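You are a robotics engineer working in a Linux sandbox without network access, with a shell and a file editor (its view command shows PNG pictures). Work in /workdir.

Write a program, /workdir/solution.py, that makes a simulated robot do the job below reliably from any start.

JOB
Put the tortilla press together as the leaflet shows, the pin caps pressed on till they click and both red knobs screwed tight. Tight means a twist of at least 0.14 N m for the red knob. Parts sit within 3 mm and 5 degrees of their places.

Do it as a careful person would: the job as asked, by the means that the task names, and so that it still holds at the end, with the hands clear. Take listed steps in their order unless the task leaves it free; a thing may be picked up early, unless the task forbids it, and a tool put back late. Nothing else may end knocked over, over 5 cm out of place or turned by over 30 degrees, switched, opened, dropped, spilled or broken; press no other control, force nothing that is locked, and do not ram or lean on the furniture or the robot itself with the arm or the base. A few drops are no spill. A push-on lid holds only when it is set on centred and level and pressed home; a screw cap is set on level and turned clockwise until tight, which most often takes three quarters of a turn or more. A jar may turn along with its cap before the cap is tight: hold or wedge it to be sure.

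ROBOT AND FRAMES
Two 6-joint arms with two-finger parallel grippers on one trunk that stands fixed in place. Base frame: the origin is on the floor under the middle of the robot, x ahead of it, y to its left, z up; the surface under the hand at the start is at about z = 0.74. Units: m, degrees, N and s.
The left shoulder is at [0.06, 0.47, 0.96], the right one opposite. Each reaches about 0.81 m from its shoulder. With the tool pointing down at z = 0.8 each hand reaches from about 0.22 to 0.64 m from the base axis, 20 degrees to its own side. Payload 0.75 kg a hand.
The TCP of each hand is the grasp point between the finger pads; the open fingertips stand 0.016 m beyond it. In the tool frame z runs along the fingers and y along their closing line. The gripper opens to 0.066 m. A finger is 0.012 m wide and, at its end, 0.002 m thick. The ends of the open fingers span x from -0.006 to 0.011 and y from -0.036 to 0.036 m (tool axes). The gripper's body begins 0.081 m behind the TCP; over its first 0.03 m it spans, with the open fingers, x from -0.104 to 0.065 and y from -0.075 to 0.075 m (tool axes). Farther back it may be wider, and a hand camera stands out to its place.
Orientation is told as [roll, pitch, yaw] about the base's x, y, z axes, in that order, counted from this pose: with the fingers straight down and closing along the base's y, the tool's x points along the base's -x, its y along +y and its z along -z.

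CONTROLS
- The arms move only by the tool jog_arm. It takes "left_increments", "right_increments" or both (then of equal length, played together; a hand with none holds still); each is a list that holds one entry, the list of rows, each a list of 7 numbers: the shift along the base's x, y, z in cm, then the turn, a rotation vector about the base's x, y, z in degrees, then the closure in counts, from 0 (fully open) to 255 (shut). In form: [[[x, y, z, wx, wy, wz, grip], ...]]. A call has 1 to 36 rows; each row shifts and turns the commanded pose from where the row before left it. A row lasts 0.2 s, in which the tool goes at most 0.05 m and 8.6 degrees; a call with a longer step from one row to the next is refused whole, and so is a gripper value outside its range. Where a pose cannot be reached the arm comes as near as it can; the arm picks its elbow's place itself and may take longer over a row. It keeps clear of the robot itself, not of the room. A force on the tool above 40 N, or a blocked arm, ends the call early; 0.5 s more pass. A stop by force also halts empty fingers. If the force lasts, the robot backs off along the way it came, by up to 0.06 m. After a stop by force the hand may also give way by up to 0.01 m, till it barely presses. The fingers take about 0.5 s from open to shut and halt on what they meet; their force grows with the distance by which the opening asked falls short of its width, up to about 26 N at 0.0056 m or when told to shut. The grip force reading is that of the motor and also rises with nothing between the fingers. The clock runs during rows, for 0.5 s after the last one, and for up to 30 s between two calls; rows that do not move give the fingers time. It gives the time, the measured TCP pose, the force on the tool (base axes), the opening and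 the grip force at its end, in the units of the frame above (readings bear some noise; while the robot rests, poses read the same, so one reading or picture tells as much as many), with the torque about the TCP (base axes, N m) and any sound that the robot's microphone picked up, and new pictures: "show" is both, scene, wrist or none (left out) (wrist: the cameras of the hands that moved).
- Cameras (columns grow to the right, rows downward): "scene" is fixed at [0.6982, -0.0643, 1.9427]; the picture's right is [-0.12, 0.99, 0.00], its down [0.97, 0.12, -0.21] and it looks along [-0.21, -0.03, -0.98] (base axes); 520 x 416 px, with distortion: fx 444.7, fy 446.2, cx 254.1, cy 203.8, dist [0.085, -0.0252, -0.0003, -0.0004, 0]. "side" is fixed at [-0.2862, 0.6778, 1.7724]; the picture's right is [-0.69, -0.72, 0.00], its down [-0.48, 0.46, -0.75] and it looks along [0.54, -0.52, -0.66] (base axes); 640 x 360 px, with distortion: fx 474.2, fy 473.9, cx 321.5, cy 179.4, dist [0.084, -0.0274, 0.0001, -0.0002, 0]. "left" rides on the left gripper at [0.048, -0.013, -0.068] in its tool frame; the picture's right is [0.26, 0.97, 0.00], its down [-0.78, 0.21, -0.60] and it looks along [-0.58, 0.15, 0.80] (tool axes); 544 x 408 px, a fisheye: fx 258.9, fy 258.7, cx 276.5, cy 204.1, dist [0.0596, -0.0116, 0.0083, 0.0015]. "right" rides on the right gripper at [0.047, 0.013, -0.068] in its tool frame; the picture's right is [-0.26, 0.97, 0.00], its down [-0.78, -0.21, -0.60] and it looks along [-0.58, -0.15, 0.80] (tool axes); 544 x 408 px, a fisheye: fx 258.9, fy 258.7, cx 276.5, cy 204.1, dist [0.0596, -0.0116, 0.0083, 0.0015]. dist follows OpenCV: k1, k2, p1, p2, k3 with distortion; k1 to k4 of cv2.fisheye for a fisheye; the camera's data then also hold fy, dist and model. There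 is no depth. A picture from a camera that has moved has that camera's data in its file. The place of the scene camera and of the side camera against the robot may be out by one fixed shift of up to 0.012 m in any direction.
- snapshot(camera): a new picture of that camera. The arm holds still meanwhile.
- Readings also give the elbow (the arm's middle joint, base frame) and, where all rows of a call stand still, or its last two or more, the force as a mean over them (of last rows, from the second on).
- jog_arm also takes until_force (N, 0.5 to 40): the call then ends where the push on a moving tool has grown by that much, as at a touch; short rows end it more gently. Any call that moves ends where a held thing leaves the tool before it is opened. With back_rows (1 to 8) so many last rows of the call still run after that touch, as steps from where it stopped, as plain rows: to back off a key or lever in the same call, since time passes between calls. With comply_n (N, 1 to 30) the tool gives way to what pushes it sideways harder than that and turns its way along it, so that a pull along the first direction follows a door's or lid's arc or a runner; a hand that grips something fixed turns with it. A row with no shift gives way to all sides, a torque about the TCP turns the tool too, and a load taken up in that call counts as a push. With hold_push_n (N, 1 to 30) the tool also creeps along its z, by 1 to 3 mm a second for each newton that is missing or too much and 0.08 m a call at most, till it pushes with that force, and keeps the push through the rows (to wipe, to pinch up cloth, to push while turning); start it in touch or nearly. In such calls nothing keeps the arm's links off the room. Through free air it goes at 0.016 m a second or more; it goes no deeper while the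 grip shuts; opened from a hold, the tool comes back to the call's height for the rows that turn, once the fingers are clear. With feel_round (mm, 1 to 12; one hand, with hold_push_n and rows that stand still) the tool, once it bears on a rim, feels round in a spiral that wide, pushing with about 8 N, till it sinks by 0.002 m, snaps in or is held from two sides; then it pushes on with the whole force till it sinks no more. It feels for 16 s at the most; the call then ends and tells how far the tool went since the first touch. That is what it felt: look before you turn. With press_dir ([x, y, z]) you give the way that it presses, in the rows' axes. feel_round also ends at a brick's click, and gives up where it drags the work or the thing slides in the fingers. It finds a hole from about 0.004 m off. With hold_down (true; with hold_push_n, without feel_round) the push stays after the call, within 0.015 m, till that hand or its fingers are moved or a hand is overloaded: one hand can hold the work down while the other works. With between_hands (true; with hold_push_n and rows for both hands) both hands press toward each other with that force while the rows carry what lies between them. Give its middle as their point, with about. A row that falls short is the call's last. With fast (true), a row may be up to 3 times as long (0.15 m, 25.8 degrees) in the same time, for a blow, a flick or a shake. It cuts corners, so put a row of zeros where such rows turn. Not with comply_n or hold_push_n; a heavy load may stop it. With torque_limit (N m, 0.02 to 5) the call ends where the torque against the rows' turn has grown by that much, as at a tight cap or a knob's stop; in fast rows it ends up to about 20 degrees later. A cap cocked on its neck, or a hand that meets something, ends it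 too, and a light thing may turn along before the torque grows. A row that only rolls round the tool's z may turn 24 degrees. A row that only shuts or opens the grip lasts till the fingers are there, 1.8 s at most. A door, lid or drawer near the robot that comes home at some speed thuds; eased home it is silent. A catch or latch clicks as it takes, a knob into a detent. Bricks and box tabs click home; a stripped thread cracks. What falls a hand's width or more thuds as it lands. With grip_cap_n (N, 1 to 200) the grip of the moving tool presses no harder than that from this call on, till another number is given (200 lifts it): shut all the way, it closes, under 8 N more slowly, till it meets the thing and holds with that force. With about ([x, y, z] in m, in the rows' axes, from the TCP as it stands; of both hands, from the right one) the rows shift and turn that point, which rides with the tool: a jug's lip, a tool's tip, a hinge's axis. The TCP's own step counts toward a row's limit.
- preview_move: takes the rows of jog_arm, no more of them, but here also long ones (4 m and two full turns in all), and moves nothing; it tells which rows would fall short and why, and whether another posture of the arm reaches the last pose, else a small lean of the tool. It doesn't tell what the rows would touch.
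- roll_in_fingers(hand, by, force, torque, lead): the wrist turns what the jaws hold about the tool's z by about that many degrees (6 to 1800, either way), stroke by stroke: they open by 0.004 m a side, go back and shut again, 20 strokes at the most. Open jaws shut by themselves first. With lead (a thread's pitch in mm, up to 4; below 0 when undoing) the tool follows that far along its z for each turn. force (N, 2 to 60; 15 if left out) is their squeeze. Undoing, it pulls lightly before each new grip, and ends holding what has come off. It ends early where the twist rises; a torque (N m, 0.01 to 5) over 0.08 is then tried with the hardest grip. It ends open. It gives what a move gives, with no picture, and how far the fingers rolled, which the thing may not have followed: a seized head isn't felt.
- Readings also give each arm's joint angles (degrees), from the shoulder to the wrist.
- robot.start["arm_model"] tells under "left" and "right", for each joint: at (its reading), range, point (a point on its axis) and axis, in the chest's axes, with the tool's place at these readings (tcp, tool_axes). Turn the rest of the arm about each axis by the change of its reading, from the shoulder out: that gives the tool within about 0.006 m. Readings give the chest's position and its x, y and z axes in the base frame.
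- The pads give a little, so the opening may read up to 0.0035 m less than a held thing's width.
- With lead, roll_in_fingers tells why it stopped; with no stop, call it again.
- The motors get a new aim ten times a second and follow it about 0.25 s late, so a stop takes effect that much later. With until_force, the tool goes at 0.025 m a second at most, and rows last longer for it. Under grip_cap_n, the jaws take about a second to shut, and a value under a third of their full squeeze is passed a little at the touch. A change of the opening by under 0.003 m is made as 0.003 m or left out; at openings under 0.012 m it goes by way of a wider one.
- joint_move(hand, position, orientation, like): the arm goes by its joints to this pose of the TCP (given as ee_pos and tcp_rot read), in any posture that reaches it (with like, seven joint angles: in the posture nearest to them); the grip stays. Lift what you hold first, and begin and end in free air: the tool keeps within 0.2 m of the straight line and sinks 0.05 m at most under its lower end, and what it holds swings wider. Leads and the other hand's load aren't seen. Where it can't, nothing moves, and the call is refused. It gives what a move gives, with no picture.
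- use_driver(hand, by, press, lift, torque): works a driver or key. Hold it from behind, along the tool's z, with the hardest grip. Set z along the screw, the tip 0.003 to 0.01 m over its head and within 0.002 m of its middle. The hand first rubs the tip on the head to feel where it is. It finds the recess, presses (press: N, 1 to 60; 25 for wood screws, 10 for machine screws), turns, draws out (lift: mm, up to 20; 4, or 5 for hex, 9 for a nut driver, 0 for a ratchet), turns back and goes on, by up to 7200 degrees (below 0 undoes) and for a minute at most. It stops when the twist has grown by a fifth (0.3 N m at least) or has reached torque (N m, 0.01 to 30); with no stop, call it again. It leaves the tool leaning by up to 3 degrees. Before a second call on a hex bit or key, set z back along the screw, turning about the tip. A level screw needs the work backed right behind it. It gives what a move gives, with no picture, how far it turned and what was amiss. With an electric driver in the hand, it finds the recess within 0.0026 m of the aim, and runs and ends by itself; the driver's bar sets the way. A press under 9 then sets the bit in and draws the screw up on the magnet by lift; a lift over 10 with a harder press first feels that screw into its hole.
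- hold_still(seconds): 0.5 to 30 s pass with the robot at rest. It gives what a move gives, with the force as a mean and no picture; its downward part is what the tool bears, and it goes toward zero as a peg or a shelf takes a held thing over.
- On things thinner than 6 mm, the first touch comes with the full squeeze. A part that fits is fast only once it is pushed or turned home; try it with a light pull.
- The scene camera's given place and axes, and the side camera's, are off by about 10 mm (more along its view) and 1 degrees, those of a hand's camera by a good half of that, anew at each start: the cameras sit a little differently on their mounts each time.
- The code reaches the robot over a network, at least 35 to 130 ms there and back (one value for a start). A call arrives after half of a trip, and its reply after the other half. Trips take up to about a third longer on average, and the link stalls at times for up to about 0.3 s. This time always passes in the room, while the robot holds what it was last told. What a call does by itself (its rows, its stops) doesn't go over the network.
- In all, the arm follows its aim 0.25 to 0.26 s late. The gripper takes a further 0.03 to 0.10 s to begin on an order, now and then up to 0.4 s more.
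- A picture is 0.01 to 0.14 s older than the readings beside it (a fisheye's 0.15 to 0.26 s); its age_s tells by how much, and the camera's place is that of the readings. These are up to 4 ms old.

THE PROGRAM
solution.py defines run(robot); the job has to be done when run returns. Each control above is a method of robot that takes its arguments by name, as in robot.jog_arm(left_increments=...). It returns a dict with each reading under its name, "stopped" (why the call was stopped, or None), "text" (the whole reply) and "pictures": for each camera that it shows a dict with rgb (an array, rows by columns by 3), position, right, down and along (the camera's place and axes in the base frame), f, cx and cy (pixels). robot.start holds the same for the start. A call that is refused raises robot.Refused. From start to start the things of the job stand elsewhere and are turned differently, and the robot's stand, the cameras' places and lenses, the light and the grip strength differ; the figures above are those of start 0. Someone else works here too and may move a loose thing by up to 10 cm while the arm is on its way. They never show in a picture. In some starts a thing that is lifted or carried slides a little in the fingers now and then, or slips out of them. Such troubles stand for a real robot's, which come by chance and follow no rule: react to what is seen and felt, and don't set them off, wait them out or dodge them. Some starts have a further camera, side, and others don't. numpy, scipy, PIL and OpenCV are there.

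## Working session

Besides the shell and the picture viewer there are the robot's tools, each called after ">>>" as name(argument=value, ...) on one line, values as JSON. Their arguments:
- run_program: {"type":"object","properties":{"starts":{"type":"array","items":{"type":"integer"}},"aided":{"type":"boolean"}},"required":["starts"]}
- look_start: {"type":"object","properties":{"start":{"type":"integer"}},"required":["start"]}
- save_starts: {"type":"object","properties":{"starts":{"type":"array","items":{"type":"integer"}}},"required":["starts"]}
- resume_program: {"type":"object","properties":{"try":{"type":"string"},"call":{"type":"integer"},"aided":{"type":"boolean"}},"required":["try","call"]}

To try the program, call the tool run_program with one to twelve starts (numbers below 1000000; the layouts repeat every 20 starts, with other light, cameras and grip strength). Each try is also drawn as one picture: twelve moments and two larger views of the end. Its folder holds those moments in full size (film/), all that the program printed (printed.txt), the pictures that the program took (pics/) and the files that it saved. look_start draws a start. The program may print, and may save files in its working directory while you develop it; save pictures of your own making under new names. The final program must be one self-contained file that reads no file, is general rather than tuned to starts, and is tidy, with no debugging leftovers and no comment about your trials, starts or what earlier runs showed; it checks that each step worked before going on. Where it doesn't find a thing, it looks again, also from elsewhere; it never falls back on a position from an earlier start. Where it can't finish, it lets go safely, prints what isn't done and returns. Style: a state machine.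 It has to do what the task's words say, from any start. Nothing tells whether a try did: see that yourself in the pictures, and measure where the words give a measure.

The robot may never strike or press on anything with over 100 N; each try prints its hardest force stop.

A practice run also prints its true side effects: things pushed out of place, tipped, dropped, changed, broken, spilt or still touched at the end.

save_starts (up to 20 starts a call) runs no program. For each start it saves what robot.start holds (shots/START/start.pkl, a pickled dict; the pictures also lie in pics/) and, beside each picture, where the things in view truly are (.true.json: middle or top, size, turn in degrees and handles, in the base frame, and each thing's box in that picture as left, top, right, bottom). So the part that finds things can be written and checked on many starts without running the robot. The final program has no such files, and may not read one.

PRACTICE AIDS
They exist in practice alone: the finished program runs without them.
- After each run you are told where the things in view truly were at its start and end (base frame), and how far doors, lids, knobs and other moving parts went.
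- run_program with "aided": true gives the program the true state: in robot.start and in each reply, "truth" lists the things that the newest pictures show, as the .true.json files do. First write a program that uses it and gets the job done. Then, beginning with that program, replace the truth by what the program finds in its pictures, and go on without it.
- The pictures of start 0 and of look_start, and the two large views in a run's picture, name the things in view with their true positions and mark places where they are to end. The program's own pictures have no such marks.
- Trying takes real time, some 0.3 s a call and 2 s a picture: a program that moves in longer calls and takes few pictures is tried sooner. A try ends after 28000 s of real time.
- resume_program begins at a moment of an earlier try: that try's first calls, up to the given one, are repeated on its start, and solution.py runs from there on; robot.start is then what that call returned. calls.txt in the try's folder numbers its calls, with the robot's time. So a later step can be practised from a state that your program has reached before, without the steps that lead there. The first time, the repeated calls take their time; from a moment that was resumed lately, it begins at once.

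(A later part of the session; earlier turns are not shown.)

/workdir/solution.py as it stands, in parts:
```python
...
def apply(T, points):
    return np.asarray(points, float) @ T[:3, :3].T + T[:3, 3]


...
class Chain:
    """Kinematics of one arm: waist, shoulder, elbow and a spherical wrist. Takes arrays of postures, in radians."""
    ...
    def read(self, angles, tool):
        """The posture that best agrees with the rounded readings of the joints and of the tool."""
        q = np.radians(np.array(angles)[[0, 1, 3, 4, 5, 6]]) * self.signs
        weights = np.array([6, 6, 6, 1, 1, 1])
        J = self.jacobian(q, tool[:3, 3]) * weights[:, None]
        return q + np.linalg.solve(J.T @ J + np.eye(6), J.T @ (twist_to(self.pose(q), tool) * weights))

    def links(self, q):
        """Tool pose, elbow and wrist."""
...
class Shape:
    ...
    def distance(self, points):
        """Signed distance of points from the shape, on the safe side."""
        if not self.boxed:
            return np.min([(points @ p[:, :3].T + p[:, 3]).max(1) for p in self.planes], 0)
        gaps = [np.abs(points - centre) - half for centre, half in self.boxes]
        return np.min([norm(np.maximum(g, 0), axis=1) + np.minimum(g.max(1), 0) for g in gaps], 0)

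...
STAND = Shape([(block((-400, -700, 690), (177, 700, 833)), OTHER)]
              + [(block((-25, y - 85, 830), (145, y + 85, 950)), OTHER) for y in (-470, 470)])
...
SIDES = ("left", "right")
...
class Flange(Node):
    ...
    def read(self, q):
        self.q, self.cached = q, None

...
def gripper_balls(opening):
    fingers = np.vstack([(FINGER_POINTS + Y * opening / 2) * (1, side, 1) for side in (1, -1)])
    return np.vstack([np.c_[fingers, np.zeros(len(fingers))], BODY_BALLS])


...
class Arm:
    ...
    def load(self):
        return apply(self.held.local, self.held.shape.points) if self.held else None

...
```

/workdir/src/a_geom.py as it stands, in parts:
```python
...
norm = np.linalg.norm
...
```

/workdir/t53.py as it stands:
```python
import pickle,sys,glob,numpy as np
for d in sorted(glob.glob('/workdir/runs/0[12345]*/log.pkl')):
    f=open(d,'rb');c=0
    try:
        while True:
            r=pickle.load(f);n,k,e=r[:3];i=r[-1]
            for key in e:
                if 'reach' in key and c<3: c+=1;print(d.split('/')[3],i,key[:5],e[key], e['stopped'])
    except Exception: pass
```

>>> run_program(starts=[64,66,68,69,70,72,73,75,77,79])

```text
start 64: the program ran to its end; ended at 1717 s after 1040 calls; force stops 0; side effects: none; picture: runs/034_start64/film.png
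truly, at the start (base frame, m): press base middle [0.549, -0.09, 0.756], turned -91.0 degrees; short upright middle [0.345, -0.269, 0.781], turned -36.0 degrees; tall upright middle [0.572, 0.091, 0.795], turned 179.0 degrees; short upright middle [0.299, -0.366, 0.781], turned 88.0 degrees; tall upright middle [0.638, 0.123, 0.795], turned -88.0 degrees; pressing plate middle [0.648, -0.454, 0.763], turned -142.0 degrees; press lever middle [0.657, 0.303, 0.759], turned -90.0 degrees; hinge pin middle [0.512, 0.33, 0.761], turned -116.0 degrees; hinge pin middle [0.488, 0.28, 0.761], turned -116.0 degrees; red knob middle [0.384, 0.001, 0.758], turned 31.0 degrees; red knob middle [0.496, 0.108, 0.758], turned -133.0 degrees; pin cap middle [0.405, -0.429, 0.751], turned -59.0 degrees; pin cap middle [0.449, -0.504, 0.751], turned -103.0 degrees; pin rest middle [0.502, 0.304, 0.751], turned -116.0 degrees
truly, at the end (base frame, m): press base middle [0.395, 0.021, 0.756], turned -177.0 degrees; short upright middle [0.287, -0.011, 0.781], turned 3.0 degrees; tall upright middle [0.503, 0.053, 0.795], turned -177.0 degrees; short upright middle [0.284, 0.041, 0.781], turned 3.0 degrees; tall upright middle [0.506, 0.001, 0.795], turned -177.0 degrees; pressing plate middle [0.376, 0.021, 0.795], turned -177.0 degrees; press lever middle [0.378, 0.02, 0.837], turned -177.0 degrees; hinge pin middle [0.286, 0.017, 0.804], turned -177.0 degrees; hinge pin middle [0.504, 0.029, 0.832], turned -177.0 degrees; red knob middle [0.448, 0.083, 0.808], turned -116.0 degrees; red knob middle [0.259, 0.014, 0.864], turned 80.0 degrees; pin cap middle [0.288, -0.03, 0.804], turned -177.0 degrees; pin cap middle [0.506, -0.019, 0.832], turned -177.0 degrees; pin rest middle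 [0.503, 0.304, 0.751], turned -117.0 degrees
The press is put together.

start 66: the program ran to its end; ended at 1692 s after 1042 calls; force stops 0; side effects: none; picture: runs/034_start66/film.png
truly, at the start (base frame, m): press base middle [0.397, -0.067, 0.756], turned -3.0 degrees; short upright middle [0.505, -0.543, 0.781], turned 127.0 degrees; tall upright middle [0.593, 0.009, 0.795], turned 19.0 degrees; short upright middle [0.573, -0.1, 0.781], turned -122.0 degrees; tall upright middle [0.638, -0.054, 0.795], turned 76.0 degrees; pressing plate middle [0.566, -0.33, 0.763], turned -172.0 degrees; press lever middle [0.653, 0.361, 0.759], turned 92.0 degrees; hinge pin middle [0.46, 0.344, 0.761], turned -73.0 degrees; hinge pin middle [0.477, 0.291, 0.761], turned -73.0 degrees; red knob middle [0.417, -0.328, 0.758], turned -176.0 degrees; red knob middle [0.399, 0.112, 0.758], turned -9.0 degrees; pin cap middle [0.326, -0.358, 0.751], turned -122.0 degrees; pin cap middle [0.369, -0.335, 0.751], turned -119.0 degrees; pin rest middle [0.471, 0.318, 0.751], turned -73.0 degrees
truly, at the end (base frame, m): press base middle [0.37, -0.028, 0.756], turned -5.0 degrees; short upright middle [0.263, 0.008, 0.781], turned 175.0 degrees; tall upright middle [0.477, -0.065, 0.795], turned -5.0 degrees; short upright middle [0.257, -0.044, 0.781], turned -6.0 degrees; tall upright middle [0.482, -0.013, 0.795], turned -5.0 degrees; pressing plate middle [0.35, -0.025, 0.795], turned 175.0 degrees; press lever middle [0.354, -0.028, 0.837], turned 174.0 degrees; hinge pin middle [0.479, -0.039, 0.832], turned 174.0 degrees; hinge pin middle [0.26, -0.017, 0.804], turned 174.0 degrees; red knob middle [0.235, -0.016, 0.864], turned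 -104.0 degrees; red knob middle [0.43, 0.026, 0.808], turned -87.0 degrees; pin cap middle [0.475, -0.086, 0.832], turned 174.0 degrees; pin cap middle [0.255, -0.064, 0.804], turned 174.0 degrees; pin rest middle [0.471, 0.318, 0.751], turned -72.0 degrees
The press is put together.

start 68: the program ran to its end; ended at 1924 s after 1138 calls; force stops 0; side effects: none; picture: runs/034_start68/film.png
truly, at the start (base frame, m): press base middle [0.494, -0.098, 0.756], turned -75.0 degrees; short upright middle [0.288, -0.103, 0.781], turned -160.0 degrees; tall upright middle [0.471, 0.089, 0.795], turned -153.0 degrees; short upright middle [0.323, -0.309, 0.781], turned -139.0 degrees; tall upright middle [0.547, 0.209, 0.795], turned -118.0 degrees; pressing plate middle [0.64, -0.458, 0.763], turned 33.0 degrees; press lever middle [0.658, 0.233, 0.759], turned 91.0 degrees; hinge pin middle [0.481, 0.352, 0.761], turned -115.0 degrees; hinge pin middle [0.457, 0.302, 0.761], turned -115.0 degrees; red knob middle [0.451, -0.328, 0.758], turned 39.0 degrees; red knob middle [0.337, 0.264, 0.758], turned -112.0 degrees; pin cap middle [0.411, -0.398, 0.751], turned -95.0 degrees; pin cap middle [0.371, -0.487, 0.751], turned -95.0 degrees; pin rest middle [0.471, 0.326, 0.751], turned -115.0 degrees
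truly, at the end (base frame, m): press base middle [0.363, 0.014, 0.756], turned -171.0 degrees; short upright middle [0.25, 0.023, 0.781], turned -171.0 degrees; tall upright middle [0.468, 0.057, 0.795], turned -171.0 degrees; short upright middle [0.258, -0.028, 0.781], turned 9.0 degrees; tall upright middle [0.476, 0.005, 0.795], turned -171.0 degrees; pressing plate middle [0.343, 0.011, 0.795], turned -171.0 degrees; press lever middle [0.347, 0.011, 0.837], turned -171.0 degrees; hinge pin middle [0.254, -0.001, 0.804], turned -171.0 degrees; hinge pin middle [0.471, 0.032, 0.832], turned -171.0 degrees; red knob middle [0.229, -0.007, 0.864], turned 118.0 degrees; red knob middle [0.408, 0.08, 0.808], turned -171.0 degrees; pin cap middle [0.261, -0.048, 0.804], turned -171.0 degrees; pin cap middle [0.478, -0.015, 0.832], turned -171.0 degrees; pin rest middle [0.472, 0.327, 0.751], turned -116.0 degrees
Setback: right hand out of reach, approached as far as the arm can.
Setback: left hand out of reach, approached as far as the arm can.
Setback: right hand out of reach, approached as far as the arm can.
Setback: left hand out of reach, approached as far as the arm can.
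Setback: left hand out of reach, approached as far as the arm can.
Setback: right hand out of reach, approached as far as the arm can.
Setback: right hand out of reach, approached as far as the arm can.
Setback: right hand out of reach, approached as far as the arm can.
The press is put together.

start 69: the program ran to its end; ended at 1687 s after 987 calls; force stops 0; side effects: none; picture: runs/034_start69/film.png
truly, at the start (base frame, m): press base middle [0.486, -0.051, 0.756], turned -91.0 degrees; short upright middle [0.317, -0.332, 0.781], turned 143.0 degrees; tall upright middle [0.409, 0.128, 0.795], turned -83.0 degrees; short upright middle [0.322, -0.16, 0.781], turned 137.0 degrees; tall upright middle [0.354, -0.033, 0.795], turned 138.0 degrees; pressing plate middle [0.643, -0.453, 0.763], turned 20.0 degrees; press lever middle [0.649, 0.255, 0.759], turned -98.0 degrees; hinge pin middle [0.358, 0.296, 0.761], turned -70.0 degrees; hinge pin middle [0.377, 0.243, 0.761], turned -70.0 degrees; red knob middle [0.434, -0.246, 0.758], turned 57.0 degrees; red knob middle [0.515, 0.135, 0.758], turned -111.0 degrees; pin cap middle [0.459, -0.385, 0.751], turned -57.0 degrees; pin cap middle [0.34, -0.492, 0.751], turned -61.0 degrees; pin rest middle [0.37, 0.27, 0.751], turned -70.0 degrees
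truly, at the end (base frame, m): press base middle [0.374, 0.001, 0.756], turned -176.0 degrees; short upright middle [0.263, 0.02, 0.781], turned -177.0 degrees; tall upright middle [0.482, 0.034, 0.795], turned -177.0 degrees; short upright middle [0.267, -0.032, 0.781], turned -176.0 degrees; tall upright middle [0.485, -0.019, 0.795], turned -177.0 degrees; pressing plate middle [0.355, 0.0, 0.795], turned -177.0 degrees; press lever middle [0.357, -0.001, 0.837], turned -177.0 degrees; hinge pin middle [0.483, 0.008, 0.832], turned -177.0 degrees; hinge pin middle [0.265, -0.004, 0.804], turned -176.0 degrees; red knob middle [0.238, -0.008, 0.864], turned -51.0 degrees; red knob middle [0.427, 0.062, 0.808], turned -114.0 degrees; pin cap middle [0.486, -0.039, 0.832], turned -177.0 degrees; pin cap middle [0.268, -0.051, 0.804], turned -176.0 degrees; pin rest middle [0.37, 0.27, 0.751], turned -70.0 degrees
The press is put together.

start 70: the program ran to its end; ended at 1725 s after 1047 calls; force stops 0; side effects: none; picture: runs/034_start70/film.png
truly, at the start (base frame, m): press base middle [0.492, -0.006, 0.756], turned -88.0 degrees; short upright middle [0.54, -0.186, 0.781], turned 170.0 degrees; tall upright middle [0.291, -0.017, 0.795], turned -113.0 degrees; short upright middle [0.29, -0.07, 0.781], turned 161.0 degrees; tall upright middle [0.569, 0.288, 0.795], turned 146.0 degrees; pressing plate middle [0.619, -0.445, 0.763], turned -154.0 degrees; press lever middle [0.632, 0.179, 0.759], turned -94.0 degrees; hinge pin middle [0.426, 0.302, 0.761], turned -91.0 degrees; hinge pin middle [0.425, 0.246, 0.761], turned -91.0 degrees; red knob middle [0.481, -0.266, 0.758], turned -164.0 degrees; red knob middle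 [0.363, 0.146, 0.758], turned -179.0 degrees; pin cap middle [0.399, -0.361, 0.751], turned -130.0 degrees; pin cap middle [0.401, -0.44, 0.751], turned -113.0 degrees; pin rest middle [0.428, 0.274, 0.751], turned -91.0 degrees
truly, at the end (base frame, m): press base middle [0.364, -0.012, 0.756], turned 180.0 degrees; short upright middle [0.254, 0.014, 0.781], turned -1.0 degrees; tall upright middle [0.475, 0.013, 0.795], turned 0.0 degrees; short upright middle [0.254, -0.037, 0.781], turned 179.0 degrees; tall upright middle [0.474, -0.039, 0.795], turned 0.0 degrees; pressing plate middle [0.344, -0.012, 0.795], turned 179.0 degrees; press lever middle [0.349, -0.013, 0.837], turned 180.0 degrees; hinge pin middle [0.475, -0.011, 0.832], turned 180.0 degrees; hinge pin middle [0.254, -0.01, 0.804], turned 180.0 degrees; red knob middle [0.23, -0.012, 0.864], turned -122.0 degrees; red knob middle [0.42, 0.045, 0.808], turned 125.0 degrees; pin cap middle [0.474, -0.059, 0.832], turned 180.0 degrees; pin cap middle [0.254, -0.057, 0.804], turned 180.0 degrees; pin rest middle [0.428, 0.275, 0.751], turned -92.0 degrees
Setback: the cap isn't where it was.
The press is put together.

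start 72: the program ran to its end; ended at 1890 s after 1140 calls; force stops 0; side effects: none; picture: runs/034_start72/film.png
truly, at the start (base frame, m): press base middle [0.439, -0.037, 0.756], turned 10.0 degrees; short upright middle [0.422, -0.184, 0.781], turned -11.0 degrees; tall upright middle [0.635, 0.081, 0.795], turned -27.0 degrees; short upright middle [0.43, -0.29, 0.781], turned 179.0 degrees; tall upright middle [0.618, 0.298, 0.795], turned -180.0 degrees; pressing plate middle [0.63, -0.506, 0.763], turned -24.0 degrees; press lever middle [0.611, 0.189, 0.759], turned 180.0 degrees; hinge pin middle [0.463, 0.336, 0.761], turned -66.0 degrees; hinge pin middle [0.486, 0.285, 0.761], turned -66.0 degrees; red knob middle [0.62, -0.234, 0.758], turned -106.0 degrees; red knob middle [0.386, 0.123, 0.758], turned 68.0 degrees; pin cap middle [0.481, -0.341, 0.751], turned -60.0 degrees; pin cap middle [0.367, -0.489, 0.751], turned -103.0 degrees; pin rest middle [0.477, 0.311, 0.751], turned -66.0 degrees
truly, at the end (base frame, m): press base middle [0.377, -0.018, 0.756], turned 1.0 degrees; short upright middle [0.266, 0.007, 0.781], turned -179.0 degrees; tall upright middle [0.487, -0.043, 0.795], turned -179.0 degrees; short upright middle [0.267, -0.046, 0.781], turned -179.0 degrees; tall upright middle [0.486, 0.009, 0.795], turned -179.0 degrees; pressing plate middle [0.357, -0.017, 0.795], turned -179.0 degrees; press lever middle [0.36, -0.019, 0.837], turned -179.0 degrees; hinge pin middle [0.486, -0.015, 0.832], turned -179.0 degrees; hinge pin middle [0.267, -0.018, 0.804], turned -179.0 degrees; red knob middle [0.241, -0.02, 0.864], turned 31.0 degrees; red knob middle [0.431, 0.042, 0.808], turned 19.0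 degrees; pin cap middle [0.487, -0.062, 0.832], turned -179.0 degrees; pin cap middle [0.267, -0.065, 0.804], turned -179.0 degrees; pin rest middle [0.478, 0.311, 0.751], turned -66.0 degrees
Setback: the base isn't where it was.
The press is put together.

start 73: the program ran to its end; ended at 1782 s after 1059 calls; force stops 0; side effects: none; picture: runs/034_start73/film.png
truly, at the start (base frame, m): press base middle [0.499, -0.113, 0.756], turned -93.0 degrees; short upright middle [0.655, -0.151, 0.781], turned -6.0 degrees; tall upright middle [0.5, 0.158, 0.795], turned -104.0 degrees; short upright middle [0.352, -0.3, 0.781], turned 109.0 degrees; tall upright middle [0.317, -0.063, 0.795], turned -78.0 degrees; pressing plate middle [0.648, -0.445, 0.763], turned -83.0 degrees; press lever middle [0.705, 0.248, 0.759], turned 171.0 degrees; hinge pin middle [0.402, 0.294, 0.761], turned -51.0 degrees; hinge pin middle [0.437, 0.25, 0.761], turned -51.0 degrees; red knob middle [0.285, -0.386, 0.758], turned 158.0 degrees; red knob middle [0.357, 0.05, 0.758], turned 21.0 degrees; pin cap middle [0.346, -0.433, 0.751], turned -52.0 degrees; pin cap middle [0.484, -0.476, 0.751], turned -125.0 degrees; pin rest middle [0.421, 0.274, 0.751], turned -51.0 degrees
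truly, at the end (base frame, m): press base middle [0.389, 0.005, 0.756], turned -180.0 degrees; short upright middle [0.279, -0.021, 0.781], turned -180.0 degrees; tall upright middle [0.499, 0.032, 0.795], turned -180.0 degrees; short upright middle [0.279, 0.031, 0.781], turned 180.0 degrees; tall upright middle [0.499, -0.02, 0.795], turned 180.0 degrees; pressing plate middle [0.368, 0.006, 0.795], turned 180.0 degrees; press lever middle [0.373, 0.005, 0.837], turned 180.0 degrees; hinge pin middle [0.499, 0.007, 0.832], turned 180.0 degrees; hinge pin middle [0.279, 0.006, 0.804], turned 180.0 degrees; red knob middle [0.253, 0.006, 0.864], turned -105.0 degrees; red knob middle [0.444, 0.064, 0.808], turned 107.0 degrees; pin cap middle [0.499, -0.04, 0.832], turned 180.0 degrees; pin cap middle [0.279, -0.041, 0.804], turned 180.0 degrees; pin rest middle [0.421, 0.274, 0.751], turned -52.0 degrees
Setback: the base isn't where it was.
The press is put together.

start 75: the program ran to its end; ended at 1885 s after 1160 calls; force stops 0; side effects: none; picture: runs/034_start75/film.png
truly, at the start (base frame, m): press base middle [0.442, -0.102, 0.756], turned 94.0 degrees; short upright middle [0.626, -0.171, 0.781], turned -34.0 degrees; tall upright middle [0.56, 0.07, 0.795], turned -100.0 degrees; short upright middle [0.627, -0.08, 0.781], turned -59.0 degrees; tall upright middle [0.627, 0.07, 0.795], turned -143.0 degrees; pressing plate middle [0.671, -0.47, 0.763], turned -47.0 degrees; press lever middle [0.688, 0.273, 0.759], turned 158.0 degrees; hinge pin middle [0.45, 0.328, 0.761], turned -87.0 degrees; hinge pin middle [0.452, 0.272, 0.761], turned -87.0 degrees; red knob middle [0.553, -0.295, 0.758], turned 166.0 degrees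; red knob middle [0.238, 0.116, 0.758], turned 96.0 degrees; pin cap middle [0.273, -0.344, 0.751], turned -127.0 degrees; pin cap middle [0.342, -0.421, 0.751], turned -51.0 degrees; pin rest middle [0.454, 0.3, 0.751], turned -87.0 degrees
truly, at the end (base frame, m): press base middle [0.379, 0.017, 0.756], turned 6.0 degrees; short upright middle [0.273, -0.021, 0.781], turned 6.0 degrees; tall upright middle [0.486, 0.054, 0.795], turned 6.0 degrees; short upright middle [0.267, 0.031, 0.781], turned -174.0 degrees; tall upright middle [0.491, 0.002, 0.795], turned -174.0 degrees; pressing plate middle [0.36, 0.015, 0.795], turned -174.0 degrees; press lever middle [0.364, 0.014, 0.837], turned -174.0 degrees; hinge pin middle [0.488, 0.03, 0.832], turned -174.0 degrees; hinge pin middle [0.27, 0.006, 0.804], turned -174.0 degrees; red knob middle [0.245, 0.001, 0.864], turned -44.0 degrees; red knob middle [0.429, 0.08, 0.808], turned 59.0 degrees; pin cap middle [0.493, -0.017, 0.832], turned -174.0 degrees; pin cap middle [0.275, -0.041, 0.804], turned -174.0 degrees; pin rest middle [0.454, 0.3, 0.751], turned -87.0 degrees
Setback: the base isn't where it was.
Setback: stopped in row 14 (left hand): the held thing left the tool; the commanded pose is now the measured one.
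The press is put together.

start 77: the program ran to its end; ended at 1863 s after 1063 calls; force stops 0; side effects: none; picture: runs/034_start77/film.png
truly, at the start (base frame, m): press base middle [0.485, -0.016, 0.756], turned -93.0 degrees; short upright middle [0.354, -0.179, 0.781], turned 6.0 degrees; tall upright middle [0.34, -0.048, 0.795], turned 114.0 degrees; short upright middle [0.604, -0.246, 0.781], turned 121.0 degrees; tall upright middle [0.203, 0.117, 0.795], turned 95.0 degrees; pressing plate middle [0.679, -0.468, 0.763], turned -63.0 degrees; press lever middle [0.635, 0.117, 0.759], turned 91.0 degrees; hinge pin middle [0.449, 0.317, 0.761], turned -60.0 degrees; hinge pin middle [0.477, 0.268, 0.761], turned -60.0 degrees; red knob middle [0.342, -0.384, 0.758], turned -156.0 degrees; red knob middle [0.572, 0.206, 0.758], turned 19.0 degrees; pin cap middle [0.443, -0.304, 0.751], turned -73.0 degrees; pin cap middle [0.422, -0.358, 0.751], turned -109.0 degrees; pin rest middle [0.465, 0.294, 0.751], turned -60.0 degrees
truly, at the end (base frame, m): press base middle [0.383, -0.001, 0.756], turned 2.0 degrees; short upright middle [0.274, -0.03, 0.781], turned 2.0 degrees; tall upright middle [0.494, -0.024, 0.795], turned -178.0 degrees; short upright middle [0.272, 0.022, 0.781], turned -178.0 degrees; tall upright middle [0.492, 0.029, 0.795], turned -178.0 degrees; pressing plate middle [0.364, -0.001, 0.795], turned -179.0 degrees; press lever middle [0.367, -0.001, 0.837], turned -179.0 degrees; hinge pin middle [0.273, -0.003, 0.804], turned -178.0 degrees; hinge pin middle [0.493, 0.003, 0.832], turned -178.0 degrees; red knob middle [0.248, -0.003, 0.864], turned -66.0 degrees; red knob middle [0.437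, 0.059, 0.808], turned 17.0 degrees; pin cap middle [0.494, -0.044, 0.832], turned -178.0 degrees; pin cap middle [0.275, -0.05, 0.803], turned -178.0 degrees; pin rest middle [0.464, 0.294, 0.751], turned -60.0 degrees
Setback: the tall doesn't get down to the table.
Setback: stopped in row 6 (left hand): the held thing left the tool; the commanded pose is now the measured one.
The press is put together.

start 79: the program ran to its end; ended at 1621 s after 966 calls; force stops 0; side effects: none; picture: runs/034_start79/film.png
truly, at the start (base frame, m): press base middle [0.444, -0.039, 0.756], turned -63.0 degrees; short upright middle [0.476, -0.276, 0.781], turned -80.0 degrees; tall upright middle [0.732, 0.153, 0.795], turned 23.0 degrees; short upright middle [0.646, 0.084, 0.781], turned -148.0 degrees; tall upright middle [0.301, 0.343, 0.795], turned -12.0 degrees; pressing plate middle [0.595, -0.448, 0.763], turned -174.0 degrees; press lever middle [0.613, 0.311, 0.759], turned -90.0 degrees; hinge pin middle [0.519, 0.279, 0.761], turned -81.0 degrees; hinge pin middle [0.527, 0.224, 0.761], turned -81.0 degrees; red knob middle [0.352, -0.526, 0.758], turned -92.0 degrees; red knob middle [0.36, 0.189, 0.758], turned 122.0 degrees; pin cap middle [0.351, -0.388, 0.751], turned -106.0 degrees; pin cap middle [0.332, -0.467, 0.751], turned -95.0 degrees; pin rest middle [0.525, 0.252, 0.751], turned -81.0 degrees
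truly, at the end (base frame, m): press base middle [0.381, -0.023, 0.756], turned -7.0 degrees; short upright middle [0.274, 0.016, 0.781], turned -7.0 degrees; tall upright middle [0.488, -0.061, 0.795], turned 173.0 degrees; short upright middle [0.268, -0.036, 0.781], turned 173.0 degrees; tall upright middle [0.493, -0.01, 0.795], turned 173.0 degrees; pressing plate middle [0.361, -0.02, 0.795], turned 173.0 degrees; press lever middle [0.365, -0.021, 0.837], turned 173.0 degrees; hinge pin middle [0.49, -0.034, 0.832], turned 173.0 degrees; hinge pin middle [0.271, -0.009, 0.804], turned 173.0 degrees; red knob middle [0.246, -0.006, 0.864], turned -81.0 degrees; red knob middle [0.443, 0.028, 0.808], turned 159.0 degrees; pin cap middle [0.266, -0.055, 0.803], turned 173.0 degrees; pin cap middle [0.485, -0.081, 0.832], turned 173.0 degrees; pin rest middle [0.525, 0.252, 0.751], turned -82.0 degrees
The press is put together.
```

```bash
cd /workdir && cp -r src src_old11 && ls runs/034_start68 && cat > judge.py <<'EOF'
"""judge.py < text with 'start N' and 'truly, at the end' lines"""
import re,sys,numpy as np
for line in sys.stdin:
    m=re.match(r'(\d+)\s+(.*)',line)
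    if not m:continue
    P=[(n.strip(),np.array(eval(p)),float(a)) for n,p,a in re.findall(r'([a-z ]+) (\[.*?\]) (-?[\d.]+)',m[2])]
    b=P[0][1];S=np.mean([p for n,p,a in P if n=='short'],0);T=np.mean([p for n,p,a in P if n=='tall'],0)
    yaw=np.radians(P[0][2]);x=np.array([np.cos(yaw),np.sin(yaw),0]);x*=np.sign(x@(S-T));d=(S-T)[:2];d/=np.linalg.norm(d)
    x=np.r_[d,0];y=np.cross([0,0,1],x)
    W={'short':[(109.7,26.5,25),(109.7,-26.5,25)],'tall':[(-109.7,26.5,39),(-109.7,-26.5,39)],'plate':[(20,0,39)],'lever':[(16,0,81)],'pin':[(109.7,-1,48),(-109.7,-1,76)],'cap':[(109.7,47,48),(-109.7,47,76)],'knob':[(136,0,108),(-55.5,-58,52)]}
    e=[(min(np.linalg.norm(np.array([(p-b)@x,(p-b)@y,(p-b)[2]])*1000-w) for w in W[n]),n) for n,p,a in P[1:]]
    print(m[1],'worst %.1f %s'%max(e),'turn',max(abs((a-P[0][2]+90)%180-90) for n,p,a in P[1:] if n!='knob'))
EOF
python3 judge.py <<'EOF'
64 base [0.395,0.021,0.756] -177; short [0.287,-0.011,0.781] 3; tall [0.503,0.053,0.795] -177; short [0.284,0.041,0.781] 3; tall [0.506,0.001,0.795] -177; plate [0.376,0.021,0.795] -177; lever [0.378,0.02,0.837] -177; pin [0.286,0.017,0.804] -177; pin [0.504,0.029,0.832] -177; knob [0.448,0.083,0.808] 0; knob [0.259,0.014,0.864] 0; cap [0.288,-0.03,0.804] -177; cap [0.506,-0.019,0.832] -177
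66 base [0.37,-0.028,0.756] -5; short [0.263,0.008,0.781] 175; tall [0.477,-0.065,0.795] -5; short [0.257,-0.044,0.781] -6; tall [0.482,-0.013,0.795] -5; plate [0.35,-0.025,0.795] 175; lever [0.354,-0.028,0.837] 174; pin [0.479,-0.039,0.832] 174; pin [0.26,-0.017,0.804] 174; knob [0.235,-0.016,0.864] 0; knob [0.43,0.026,0.808] 0; cap [0.475,-0.086,0.832] 174; cap [0.255,-0.064,0.804] 174
68 base [0.363,0.014,0.756] -171; short [0.25,0.023,0.781] -171; tall [0.468,0.057,0.795] -171; short [0.258,-0.028,0.781] 9; tall [0.476,0.005,0.795] -171; plate [0.343,0.011,0.795] -171; lever [0.347,0.011,0.837] -171; pin [0.254,-0.001,0.804] -171; pin [0.471,0.032,0.832] -171; knob [0.229,-0.007,0.864] 0; knob [0.408,0.08,0.808] 0; cap [0.261,-0.048,0.804] -171; cap [0.478,-0.015,0.832] -171
69 base [0.374,0.001,0.756] -176; short [0.263,0.02,0.781] -177; tall [0.482,0.034,0.795] -177; short [0.267,-0.032,0.781] -176; tall [0.485,-0.019,0.795] -177; plate [0.355,0.0,0.795] -177; lever [0.357,-0.001,0.837] -177; pin [0.483,0.008,0.832] -177; pin [0.265,-0.004,0.804] -176; knob [0.238,-0.008,0.864] 0; knob [0.427,0.062,0.808] 0; cap [0.486,-0.039,0.832] -177; cap [0.268,-0.051,0.804] -176
70 base [0.364,-0.012,0.756] 180; short [0.254,0.014,0.781] -1; tall [0.475,0.013,0.795] 0; short [0.254,-0.037,0.781] 179; tall [0.474,-0.039,0.795] 0; plate [0.344,-0.012,0.795] 179; lever [0.349,-0.013,0.837] 180; pin [0.475,-0.011,0.832] 180; pin [0.254,-0.01,0.804] 180; knob [0.23,-0.012,0.864] 0; knob [0.42,0.045,0.808] 0; cap [0.474,-0.059,0.832] 180; cap [0.254,-0.057,0.804] 180
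72 base [0.377,-0.018,0.756] 1; short [0.266,0.007,0.781] -179; tall [0.487,-0.043,0.795] -179; short [0.267,-0.046,0.781] -179; tall [0.486,0.009,0.795] -179; plate [0.357,-0.017,0.795] -179; lever [0.36,-0.019,0.837] -179; pin [0.486,-0.015,0.832] -179; pin [0.267,-0.018,0.804] -179; knob [0.241,-0.02,0.864] 0; knob [0.431,0.042,0.808] 0; cap [0.487,-0.062,0.832] -179; cap [0.267,-0.065,0.804] -179
73 base [0.389,0.005,0.756] -180; short [0.279,-0.021,0.781] -180; tall [0.499,0.032,0.795] -180; short [0.279,0.031,0.781] 180; tall [0.499,-0.02,0.795] 180; plate [0.368,0.006,0.795] 180; lever [0.373,0.005,0.837] 180; pin [0.499,0.007,0.832] 180; pin [0.279,0.006,0.804] 180; knob [0.253,0.006,0.864] 0; knob [0.444,0.064,0.808] 0; cap [0.499,-0.04,0.832] 180; cap [0.279,-0.041,0.804] 180
75 base [0.379,0.017,0.756] 6; short [0.273,-0.021,0.781] 6; tall [0.486,0.054,0.795] 6; short [0.267,0.031,0.781] -174; tall [0.491,0.002,0.795] -174; plate [0.36,0.015,0.795] -174; lever [0.364,0.014,0.837] -174; pin [0.488,0.03,0.832] -174; pin [0.27,0.006,0.804] -174; knob [0.245,0.001,0.864] 0; knob [0.429,0.08,0.808] 0; cap [0.493,-0.017,0.832] -174; cap [0.275,-0.041,0.804] -174
77 base [0.383,-0.001,0.756] 2; short [0.274,-0.03,0.781] 2; tall [0.494,-0.024,0.795] -178; short [0.272,0.022,0.781] -178; tall [0.492,0.029,0.795] -178; plate [0.364,-0.001,0.795] -179; lever [0.367,-0.001,0.837] -179; pin [0.273,-0.003,0.804] -178; pin [0.493,0.003,0.832] -178; knob [0.248,-0.003,0.864] 0; knob [0.437,0.059,0.808] 0; cap [0.494,-0.044,0.832] -178; cap [0.275,-0.05,0.803] -178
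79 base [0.381,-0.023,0.756] -7; short [0.274,0.016,0.781] -7; tall [0.488,-0.061,0.795] 173; short [0.268,-0.036,0.781] 173; tall [0.493,-0.01,0.795] 173; plate [0.361,-0.02,0.795] 173; lever [0.365,-0.021,0.837] 173; pin [0.49,-0.034,0.832] 173; pin [0.271,-0.009,0.804] 173; knob [0.246,-0.006,0.864] 0; knob [0.443,0.028,0.808] 0; cap [0.266,-0.055,0.803] 173; cap [0.485,-0.081,0.832] 173
EOF
export OMP_NUM_THREADS=1; python3 t53.py | grep ^034 | cut -c1-200; sed -i 's/c<3/c<30/' t53.py;  python3 t53.py | grep ^034 | cut -c1-200 | tail -9; cat ev.sh tr.sh; for s in 68 72 73 75 77 70; do echo == $s; W=170 ./tr.sh 034_start$s | grep -i -B1 -A1 "trouble" | head -24; done
```

```text
calls.txt
ck
film
film.png
log.pkl
notes.txt
ov
pics
printed.txt
solution.py
64 worst 1.9 cap turn 0.0
66 worst 1.7 knob turn 1.0
68 worst 1.3 cap turn 0.0
69 worst 1.8 cap turn 1.0
70 worst 2.2 knob turn 1.0
72 worst 1.8 cap turn 0.0
73 worst 1.6 knob turn 0.0
75 worst 2.2 knob turn 0.0
77 worst 2.2 knob turn 1.0
79 worst 2.3 cap turn 0.0
034_start68 99 right row 2 (row 2: the arm would meet the robot's body; short by 0.003 m and 0.0 degrees) None
034_start68 153 left  row 4 (row 4: the arm would meet the robot's body; short by 0.006 m and 0.0 degrees) None
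034_start68 165 right row 3 (row 3: the arm would meet the robot's body; short by 0.007 m and 0.0 degrees) None
034_start68 99 right row 2 (row 2: the arm would meet the robot's body; short by 0.003 m and 0.0 degrees) None
034_start68 153 left  row 4 (row 4: the arm would meet the robot's body; short by 0.006 m and 0.0 degrees) None
034_start68 165 right row 3 (row 3: the arm would meet the robot's body; short by 0.007 m and 0.0 degrees) None
034_start68 177 left  row 3 (row 3: the arm would meet the robot's body; short by 0.005 m and 0.0 degrees) None
034_start68 188 left  row 4 (row 4: the arm would meet the robot's body; short by 0.005 m and 0.0 degrees) None
034_start68 200 right row 4 (row 4: the arm would meet the robot's body; short by 0.006 m and 0.0 degrees) None
034_start68 212 right row 3 (row 3: the arm would meet the robot's body; short by 0.003 m and 0.0 degrees) None
034_start68 244 right row 4 (row 4: the arm would meet the robot's body; short by 0.004 m and 0.0 degrees) None
#!/bin/bash
# ev.sh run pattern from to
awk -v a=${3:-0} -v b=${4:-99999} '{n=substr($1,2)+0; if(n>=a&&n<=b)print}' /workdir/runs/$1/notes.txt | grep -E "$2" | sed -E 's/<run_path>.Trouble: //; s/np.int64//g; s/array//g; s/ +/ /g; s/\[ /[/g; s/^\[([0-9]+) [0-9]+\]/\1/; s/; the commanded.*one//; s/.run., //' | cut -c1-${W:-150}
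#!/bin/bash
# tr.sh run : states and troubles
grep -h "TROUBLE\|STOPPED\|^\[[0-9 ]*\] left \|drag [0-9]\|gripped\|eased\|tight after\|missing\|Traceback" /workdir/runs/$1/notes.txt | sed 's/np.int64//g;s/array//g;s/  */ /g;s/\[ /[/g;s/<run_path>.Trouble: //;s/rot \[[^]]*\] lead \[[^]]*\]//g;s/force [0-9.]*//;s/; the commanded.*one//' | grep -v STOPPED | cut -c1-${W:-140}
== 68
[82 180] gripped short 28.7 
[99 207] TROUBLE right hand out of reach, approached as far as the arm can ['run', 'fit', 'fit_upright', 'touch_down', 'push', 'play', 'break_off']
[103 213] left short at [41.2 0.5 0.4] 
--
[146 270] left short at [0.1 0.4 0. ] 
[153 288] TROUBLE left hand out of reach, approached as far as the arm can ['run', 'regrip', 'grab', 'reach_for', 'line', 'follow', 'play', 'break_off']
[165 310] TROUBLE right hand out of reach, approached as far as the arm can ['run', 'regrip', 'grab', 'reach_for', 'line', 'follow', 'play', 'break_off']
[177 332] TROUBLE left hand out of reach, approached as far as the arm can ['run', 'regrip', 'grab', 'reach_for', 'line', 'follow', 'play', 'break_off']
[188 353] TROUBLE left hand out of reach, approached as far as the arm can ['run', 'regrip', 'grab', 'reach_for', 'line', 'follow', 'play', 'break_off']
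[200 374] TROUBLE right hand out of reach, approached as far as the arm can ['run', 'regrip', 'grab', 'reach_for', 'line', 'follow', 'play', 'break_off']
[212 395] TROUBLE right hand out of reach, approached as far as the arm can ['run', 'regrip', 'grab', 'reach_for', 'line', 'follow', 'play', 'break_off']
[244 462] TROUBLE right hand out of reach, approached as far as the arm can ['run', 'regrip', 'grab', 'reach_for', 'line', 'follow', 'play', 'break_off']
[262 490] gripped short 28.7 
== 72
[18 48] drag 2.8 base right [0.118 0. 0.026] [0.375 0. ] []
[23 60] TROUBLE the base isn't where it was ['run', 'drag', 'slide', 'reach_for', 'sight']
[28 74] missing ['base']
== 73
[55 125] drag 11.0 base right [0.118 0. 0.026] [0.385 -0.015] []
[57 130] TROUBLE the base isn't where it was ['run', 'drag', 'slide', 'reach_for', 'sight']
[59 134] missing ['base']
== 75
[18 50] drag 13.2 base right [-0.118 0. 0.026] [0.385 0. ] []
[20 56] TROUBLE the base isn't where it was ['run', 'drag', 'slide', 'reach_for', 'sight']
[22 60] missing ['base']
--
[645 1049] gripped pin 20.7 
[647 1054] TROUBLE stopped in row 14 (left hand): the held thing left the tool ['run', 'take', 'bring', 'travel', '<genexpr>', 'try_travel', 'follow', 'play', 'break_off'
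[651 1063] missing ['pin']
== 77
[214 358] gripped tall 28.8 
[223 381] TROUBLE the tall doesn't get down to the table ['run', 'take', 'put_down', 'stand']
[241 419] gripped tall 28.8 
--
[491 865] gripped lever 29.8 
[493 869] TROUBLE stopped in row 6 (left hand): the held thing left the tool ['run', 'take', 'bring', 'travel', '<genexpr>', 'try_travel', 'follow', 'play', 'break_off']
[497 876] missing ['lever']
== 70
[586 969] left pin at [-0.8 -2.1 -0. ] 
[591 984] TROUBLE the cap isn't where it was ['run', 'take', 'pick_up', 'grab', 'reach_for', 'sight']
[593 988] missing ['cap']
```

```bash
cd /workdir && export OMP_NUM_THREADS=1; cat t24.py; cat > t63.py <<'EOF'
__name__='x';exec(open('/workdir/solution.py').read())
import pickle,sys,glob
np.set_printoptions(precision=3,suppress=True,linewidth=200)
R=[]
for d in sorted(glob.glob('/workdir/runs/034*/log.pkl')+glob.glob('/workdir/runs/032*/log.pkl')+glob.glob('/workdir/runs/027*/log.pkl')):
    f=open(d,'rb')
    try:
        while True:
            n,k,e,x,i=pickle.load(f)
            if n=='start': ch={s:Chain(e['arm_model'][s],np.array(e['chest position'])) for s in SIDES}
            if n=='jog_arm' and x:
                for s in SIDES:
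                    if s+'_increments' in k:
                        hit=[v for key,v in e.items() if 'reach' in key and s in key and 'body' in v]
                        T,el,wr=ch[s].links(x[s][0][None]);T=T[0]
                        B=gripper_balls(e[s+'_opening']);P=apply(T,B[:,:3]);g=STAND.distance(P)-B[:,3];j=np.argmin(g)
                        R.append((d.split('/')[3],i,s,bool(hit),g[j],P[j],B[j],T,wr[0],el[0],hit))
    except EOFError: pass
pickle.dump(R,open('/tmp/R.pkl','wb'))
for r in R:
    if r[3]:print(r[0],r[1],r[2],'gap %.0f'%(r[4]*1e3),'at',r[5],'ball',r[6][:3],'tcp',r[7][:3,3],'x',r[7][:3,0].round(2),'z',r[7][:3,2].round(2),r[10][0][-36:-12])
print()
seen=set()
for r in sorted(R,key=lambda r:r[4]):
    key=(r[0],r[1]//25)
    if not r[3] and key not in seen and len(seen)<22:
        seen.add(key);print(r[0],r[1],r[2],'gap %.0f'%(r[4]*1e3),'at',r[5],'ball',r[6][:3],'tcp',r[7][:3,3],'x',r[7][:3,0].round(2),'z',r[7][:3,2].round(2))
EOF
python3 t63.py
```

```text
exec(open('/workdir/dev.py').read())
def ck(run,n):
    global J
    F=sorted(glob.glob('/workdir/runs/%s/ck/*.pkl'%run));f=[f for f in F if int(os.path.basename(f)[:4])<=n][-1]
    J,st,*_=dev_loads(open(f,'rb').read())
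    for p in J.world.parts:p.shape=SHAPES[p.kind]
    return J
def who(side,q,op,load=None,skip=()):
    W=J.world;o={p.kind+str(i):round(Obstacles(W,side,other_arm=False,only=p).of_arm(q,op,load,False).min()*1000,1) for i,p in enumerate(W.parts) if p.known and p not in skip}
    o['all']=round(Obstacles(W,side,skip,False).of_arm(q,op,load).min()*1000,1);return {k:float(v) for k,v in o.items() if v<30}
def show():
    for p in J.world.parts:
        if p.known:T=p.pose();print(p.kind,(T[:3,3]*1000).round(),'yaw %.0f'%heading(T[:3,0]),'z',T[:3,2].round(2),'parent',getattr(p.parent,'kind',p.parent))
032_start67 328 left gap 112 at [0.214 0.397 1.06 ] ball [ 0.051 -0.012 -0.081] tcp [0.281 0.398 0.99 ] x [-0.97  0.19 -0.18] z [ 0.18 -0.01 -0.98] y; short by 0.006 m and 
032_start78 298 left gap 111 at [0.213 0.401 1.06 ] ball [ 0.051 -0.012 -0.081] tcp [0.279 0.402 0.99 ] x [-0.97  0.15 -0.19] z [ 0.19 -0.04 -0.98] y; short by 0.009 m and 
034_start68 99 right gap 2 at [ 0.178 -0.019  0.834] ball [ 0.019 -0.035 -0.029] tcp [ 0.215 -0.025  0.802] x [-0.15  0.96  0.24] z [-0.02  0.24 -0.97] y; short by 0.003 m and 
034_start68 153 left gap -1 at [ 0.176 -0.009  0.831] ball [ 0.016 -0.04  -0.019] tcp [ 0.218 -0.02   0.81 ] x [-0.14  0.99  0.01] z [-0.03  0.   -1.  ] y; short by 0.006 m and 
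034_start68 165 right gap 0 at [ 0.177 -0.032  0.83 ] ball [ 0.    -0.04  -0.019] tcp [ 0.216 -0.021  0.813] x [-0.16  0.95  0.26] z [-0.02  0.26 -0.97] y; short by 0.007 m and 
034_start68 177 left gap 0 at [ 0.177 -0.008  0.831] ball [ 0.016 -0.04  -0.019] tcp [ 0.219 -0.019  0.811] x [-0.13  0.99  0.01] z [-0.03  0.   -1.  ] y; short by 0.005 m and 
034_start68 188 left gap -1 at [ 0.176 -0.009  0.83 ] ball [ 0.016 -0.04  -0.019] tcp [ 0.217 -0.02   0.81 ] x [-0.14  0.99  0.01] z [-0.03  0.   -1.  ] y; short by 0.005 m and 
034_start68 200 right gap -0 at [ 0.177 -0.027  0.832] ball [ 0.     0.04  -0.019] tcp [ 0.216 -0.015  0.815] x [ 0.15 -0.95 -0.27] z [-0.02  0.27 -0.96] y; short by 0.006 m and 
034_start68 212 right gap -1 at [ 0.176 -0.031  0.83 ] ball [ 0.    -0.04  -0.019] tcp [ 0.216 -0.02   0.813] x [-0.16  0.95  0.26] z [-0.02  0.26 -0.97] y; short by 0.003 m and 
034_start68 244 right gap 0 at [ 0.177 -0.033  0.83 ] ball [ 0.    -0.04  -0.019] tcp [ 0.216 -0.022  0.813] x [-0.16  0.95  0.26] z [-0.02  0.26 -0.97] y; short by 0.004 m and 

034_start68 202 right gap -3 at [ 0.174 -0.028  0.83 ] ball [ 0.001  0.042 -0.01 ] tcp [ 0.216 -0.019  0.821] x [ 0.15 -0.96 -0.25] z [-0.02  0.25 -0.97]
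034_start68 178 left gap -2 at [ 0.175 -0.01   0.83 ] ball [ 0.014 -0.043 -0.01 ] tcp [ 0.219 -0.019  0.819] x [-0.13  0.99  0.01] z [-0.03  0.01 -1.  ]
034_start68 155 left gap 0 at [ 0.176 -0.014  0.833] ball [ 0.014 -0.043 -0.01 ] tcp [ 0.22  -0.021  0.822] x [-0.14  0.99  0.  ] z [-0.02  0.   -1.  ]
034_start68 261 left gap 1 at [ 0.178 -0.009  0.832] ball [ 0.016 -0.04  -0.019] tcp [ 0.22  -0.02   0.812] x [-0.13  0.99  0.  ] z [-0.02  0.   -1.  ]
027_start45 51 right gap 2 at [ 0.178 -0.019  0.834] ball [-0.019  0.035 -0.029] tcp [ 0.214 -0.036  0.805] x [ 0.05 -1.   -0.01] z [ 0.01  0.01 -1.  ]
034_start68 101 right gap 2 at [ 0.179 -0.014  0.834] ball [ 0.014 -0.036 -0.01 ] tcp [ 0.217 -0.019  0.822] x [-0.15  0.95  0.27] z [-0.    0.28 -0.96]
034_start68 87 right gap 3 at [ 0.18  -0.032  0.833] ball [ 0.    -0.031 -0.019] tcp [ 0.21  -0.023  0.815] x [-0.15  0.96  0.25] z [-0.01  0.25 -0.97]
032_start74 49 right gap 3 at [ 0.18  -0.001  0.833] ball [ 0.019  0.035 -0.029] tcp [0.214 0.019 0.803] x [-0.02 -1.   -0.05] z [-0.04  0.05 -1.  ]
032_start74 86 right gap 4 at [ 0.181 -0.052  0.834] ball [ 0.019  0.035 -0.029] tcp [ 0.215 -0.033  0.805] x [-0.02 -1.   -0.05] z [-0.04  0.06 -1.  ]
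034_start70 68 right gap 4 at [0.187 0.012 0.853] ball [ 0.051  0.012 -0.081] tcp [0.242 0.    0.775] x [-1.   -0.06 -0.04] z [ 0.05 -0.03 -1.  ]
034_start68 240 right gap 5 at [ 0.18  -0.023  0.836] ball [ 0.012 -0.033 -0.002] tcp [ 0.215 -0.029  0.832] x [-0.15  0.96  0.25] z [-0.02  0.25 -0.97]
034_start68 127 right gap 5 at [0.182 0.057 0.835] ball [-0.019 -0.03  -0.029] tcp [0.206 0.03  0.806] x [0.99 0.14 0.01] z [ 0.01  0.01 -1.  ]
027_start49 167 right gap 5 at [0.182 0.01  0.833] ball [-0.    -0.035 -0.029] tcp [0.215 0.023 0.804] x [-0.12  0.95  0.28] z [-0.06  0.27 -0.96]
027_start48 127 right gap 6 at [0.183 0.049 0.833] ball [-0.019  0.035 -0.029] tcp [0.219 0.032 0.805] x [ 0.08 -1.    0.02] z [ 0.01 -0.01 -1.  ]
034_start79 85 left gap 7 at [ 0.183 -0.021  0.835] ball [ 0.016  0.031 -0.019] tcp [ 0.215 -0.027  0.813] x [-0.24 -0.79  0.57] z [-0.07 -0.57 -0.82]
027_start45 44 right gap 7 at [ 0.182 -0.021  0.838] ball [-0.016  0.031 -0.019] tcp [ 0.213 -0.035  0.819] x [ 0.05 -1.   -0.02] z [ 0.02  0.02 -1.  ]
032_start67 86 right gap 7 at [ 0.184 -0.029  0.834] ball [-0.019  0.035 -0.029] tcp [ 0.22  -0.049  0.806] x [ 0.04 -1.    0.07] z [ 0.02 -0.07 -1.  ]
027_start40 102 left gap 7 at [0.184 0.002 0.831] ball [-0.019 -0.035 -0.029] tcp [0.221 0.021 0.804] x [0.02 1.   0.01] z [ 0.06  0.01 -1.  ]
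027_start45 100 right gap 8 at [0.185 0.034 0.832] ball [-0.019  0.035 -0.029] tcp [0.221 0.017 0.803] x [ 0.06 -1.   -0.01] z [ 0.01  0.01 -1.  ]
027_start48 88 right gap 8 at [ 0.185 -0.002  0.832] ball [-0.019  0.035 -0.029] tcp [ 0.222 -0.018  0.804] x [ 0.09 -1.    0.01] z [ 0.01 -0.01 -1.  ]
032_start76 452 left gap 8 at [0.203 0.255 0.835] ball [ 0.051  0.012 -0.081] tcp [0.29  0.256 0.794] x [-0.83 -0.16 -0.53] z [ 0.53  0.06 -0.85]
027_start59 124 left gap 8 at [ 0.185 -0.004  0.831] ball [-0.019 -0.035 -0.029] tcp [0.222 0.011 0.803] x [0.11 0.99 0.01] z [ 0.    0.01 -1.  ]
```

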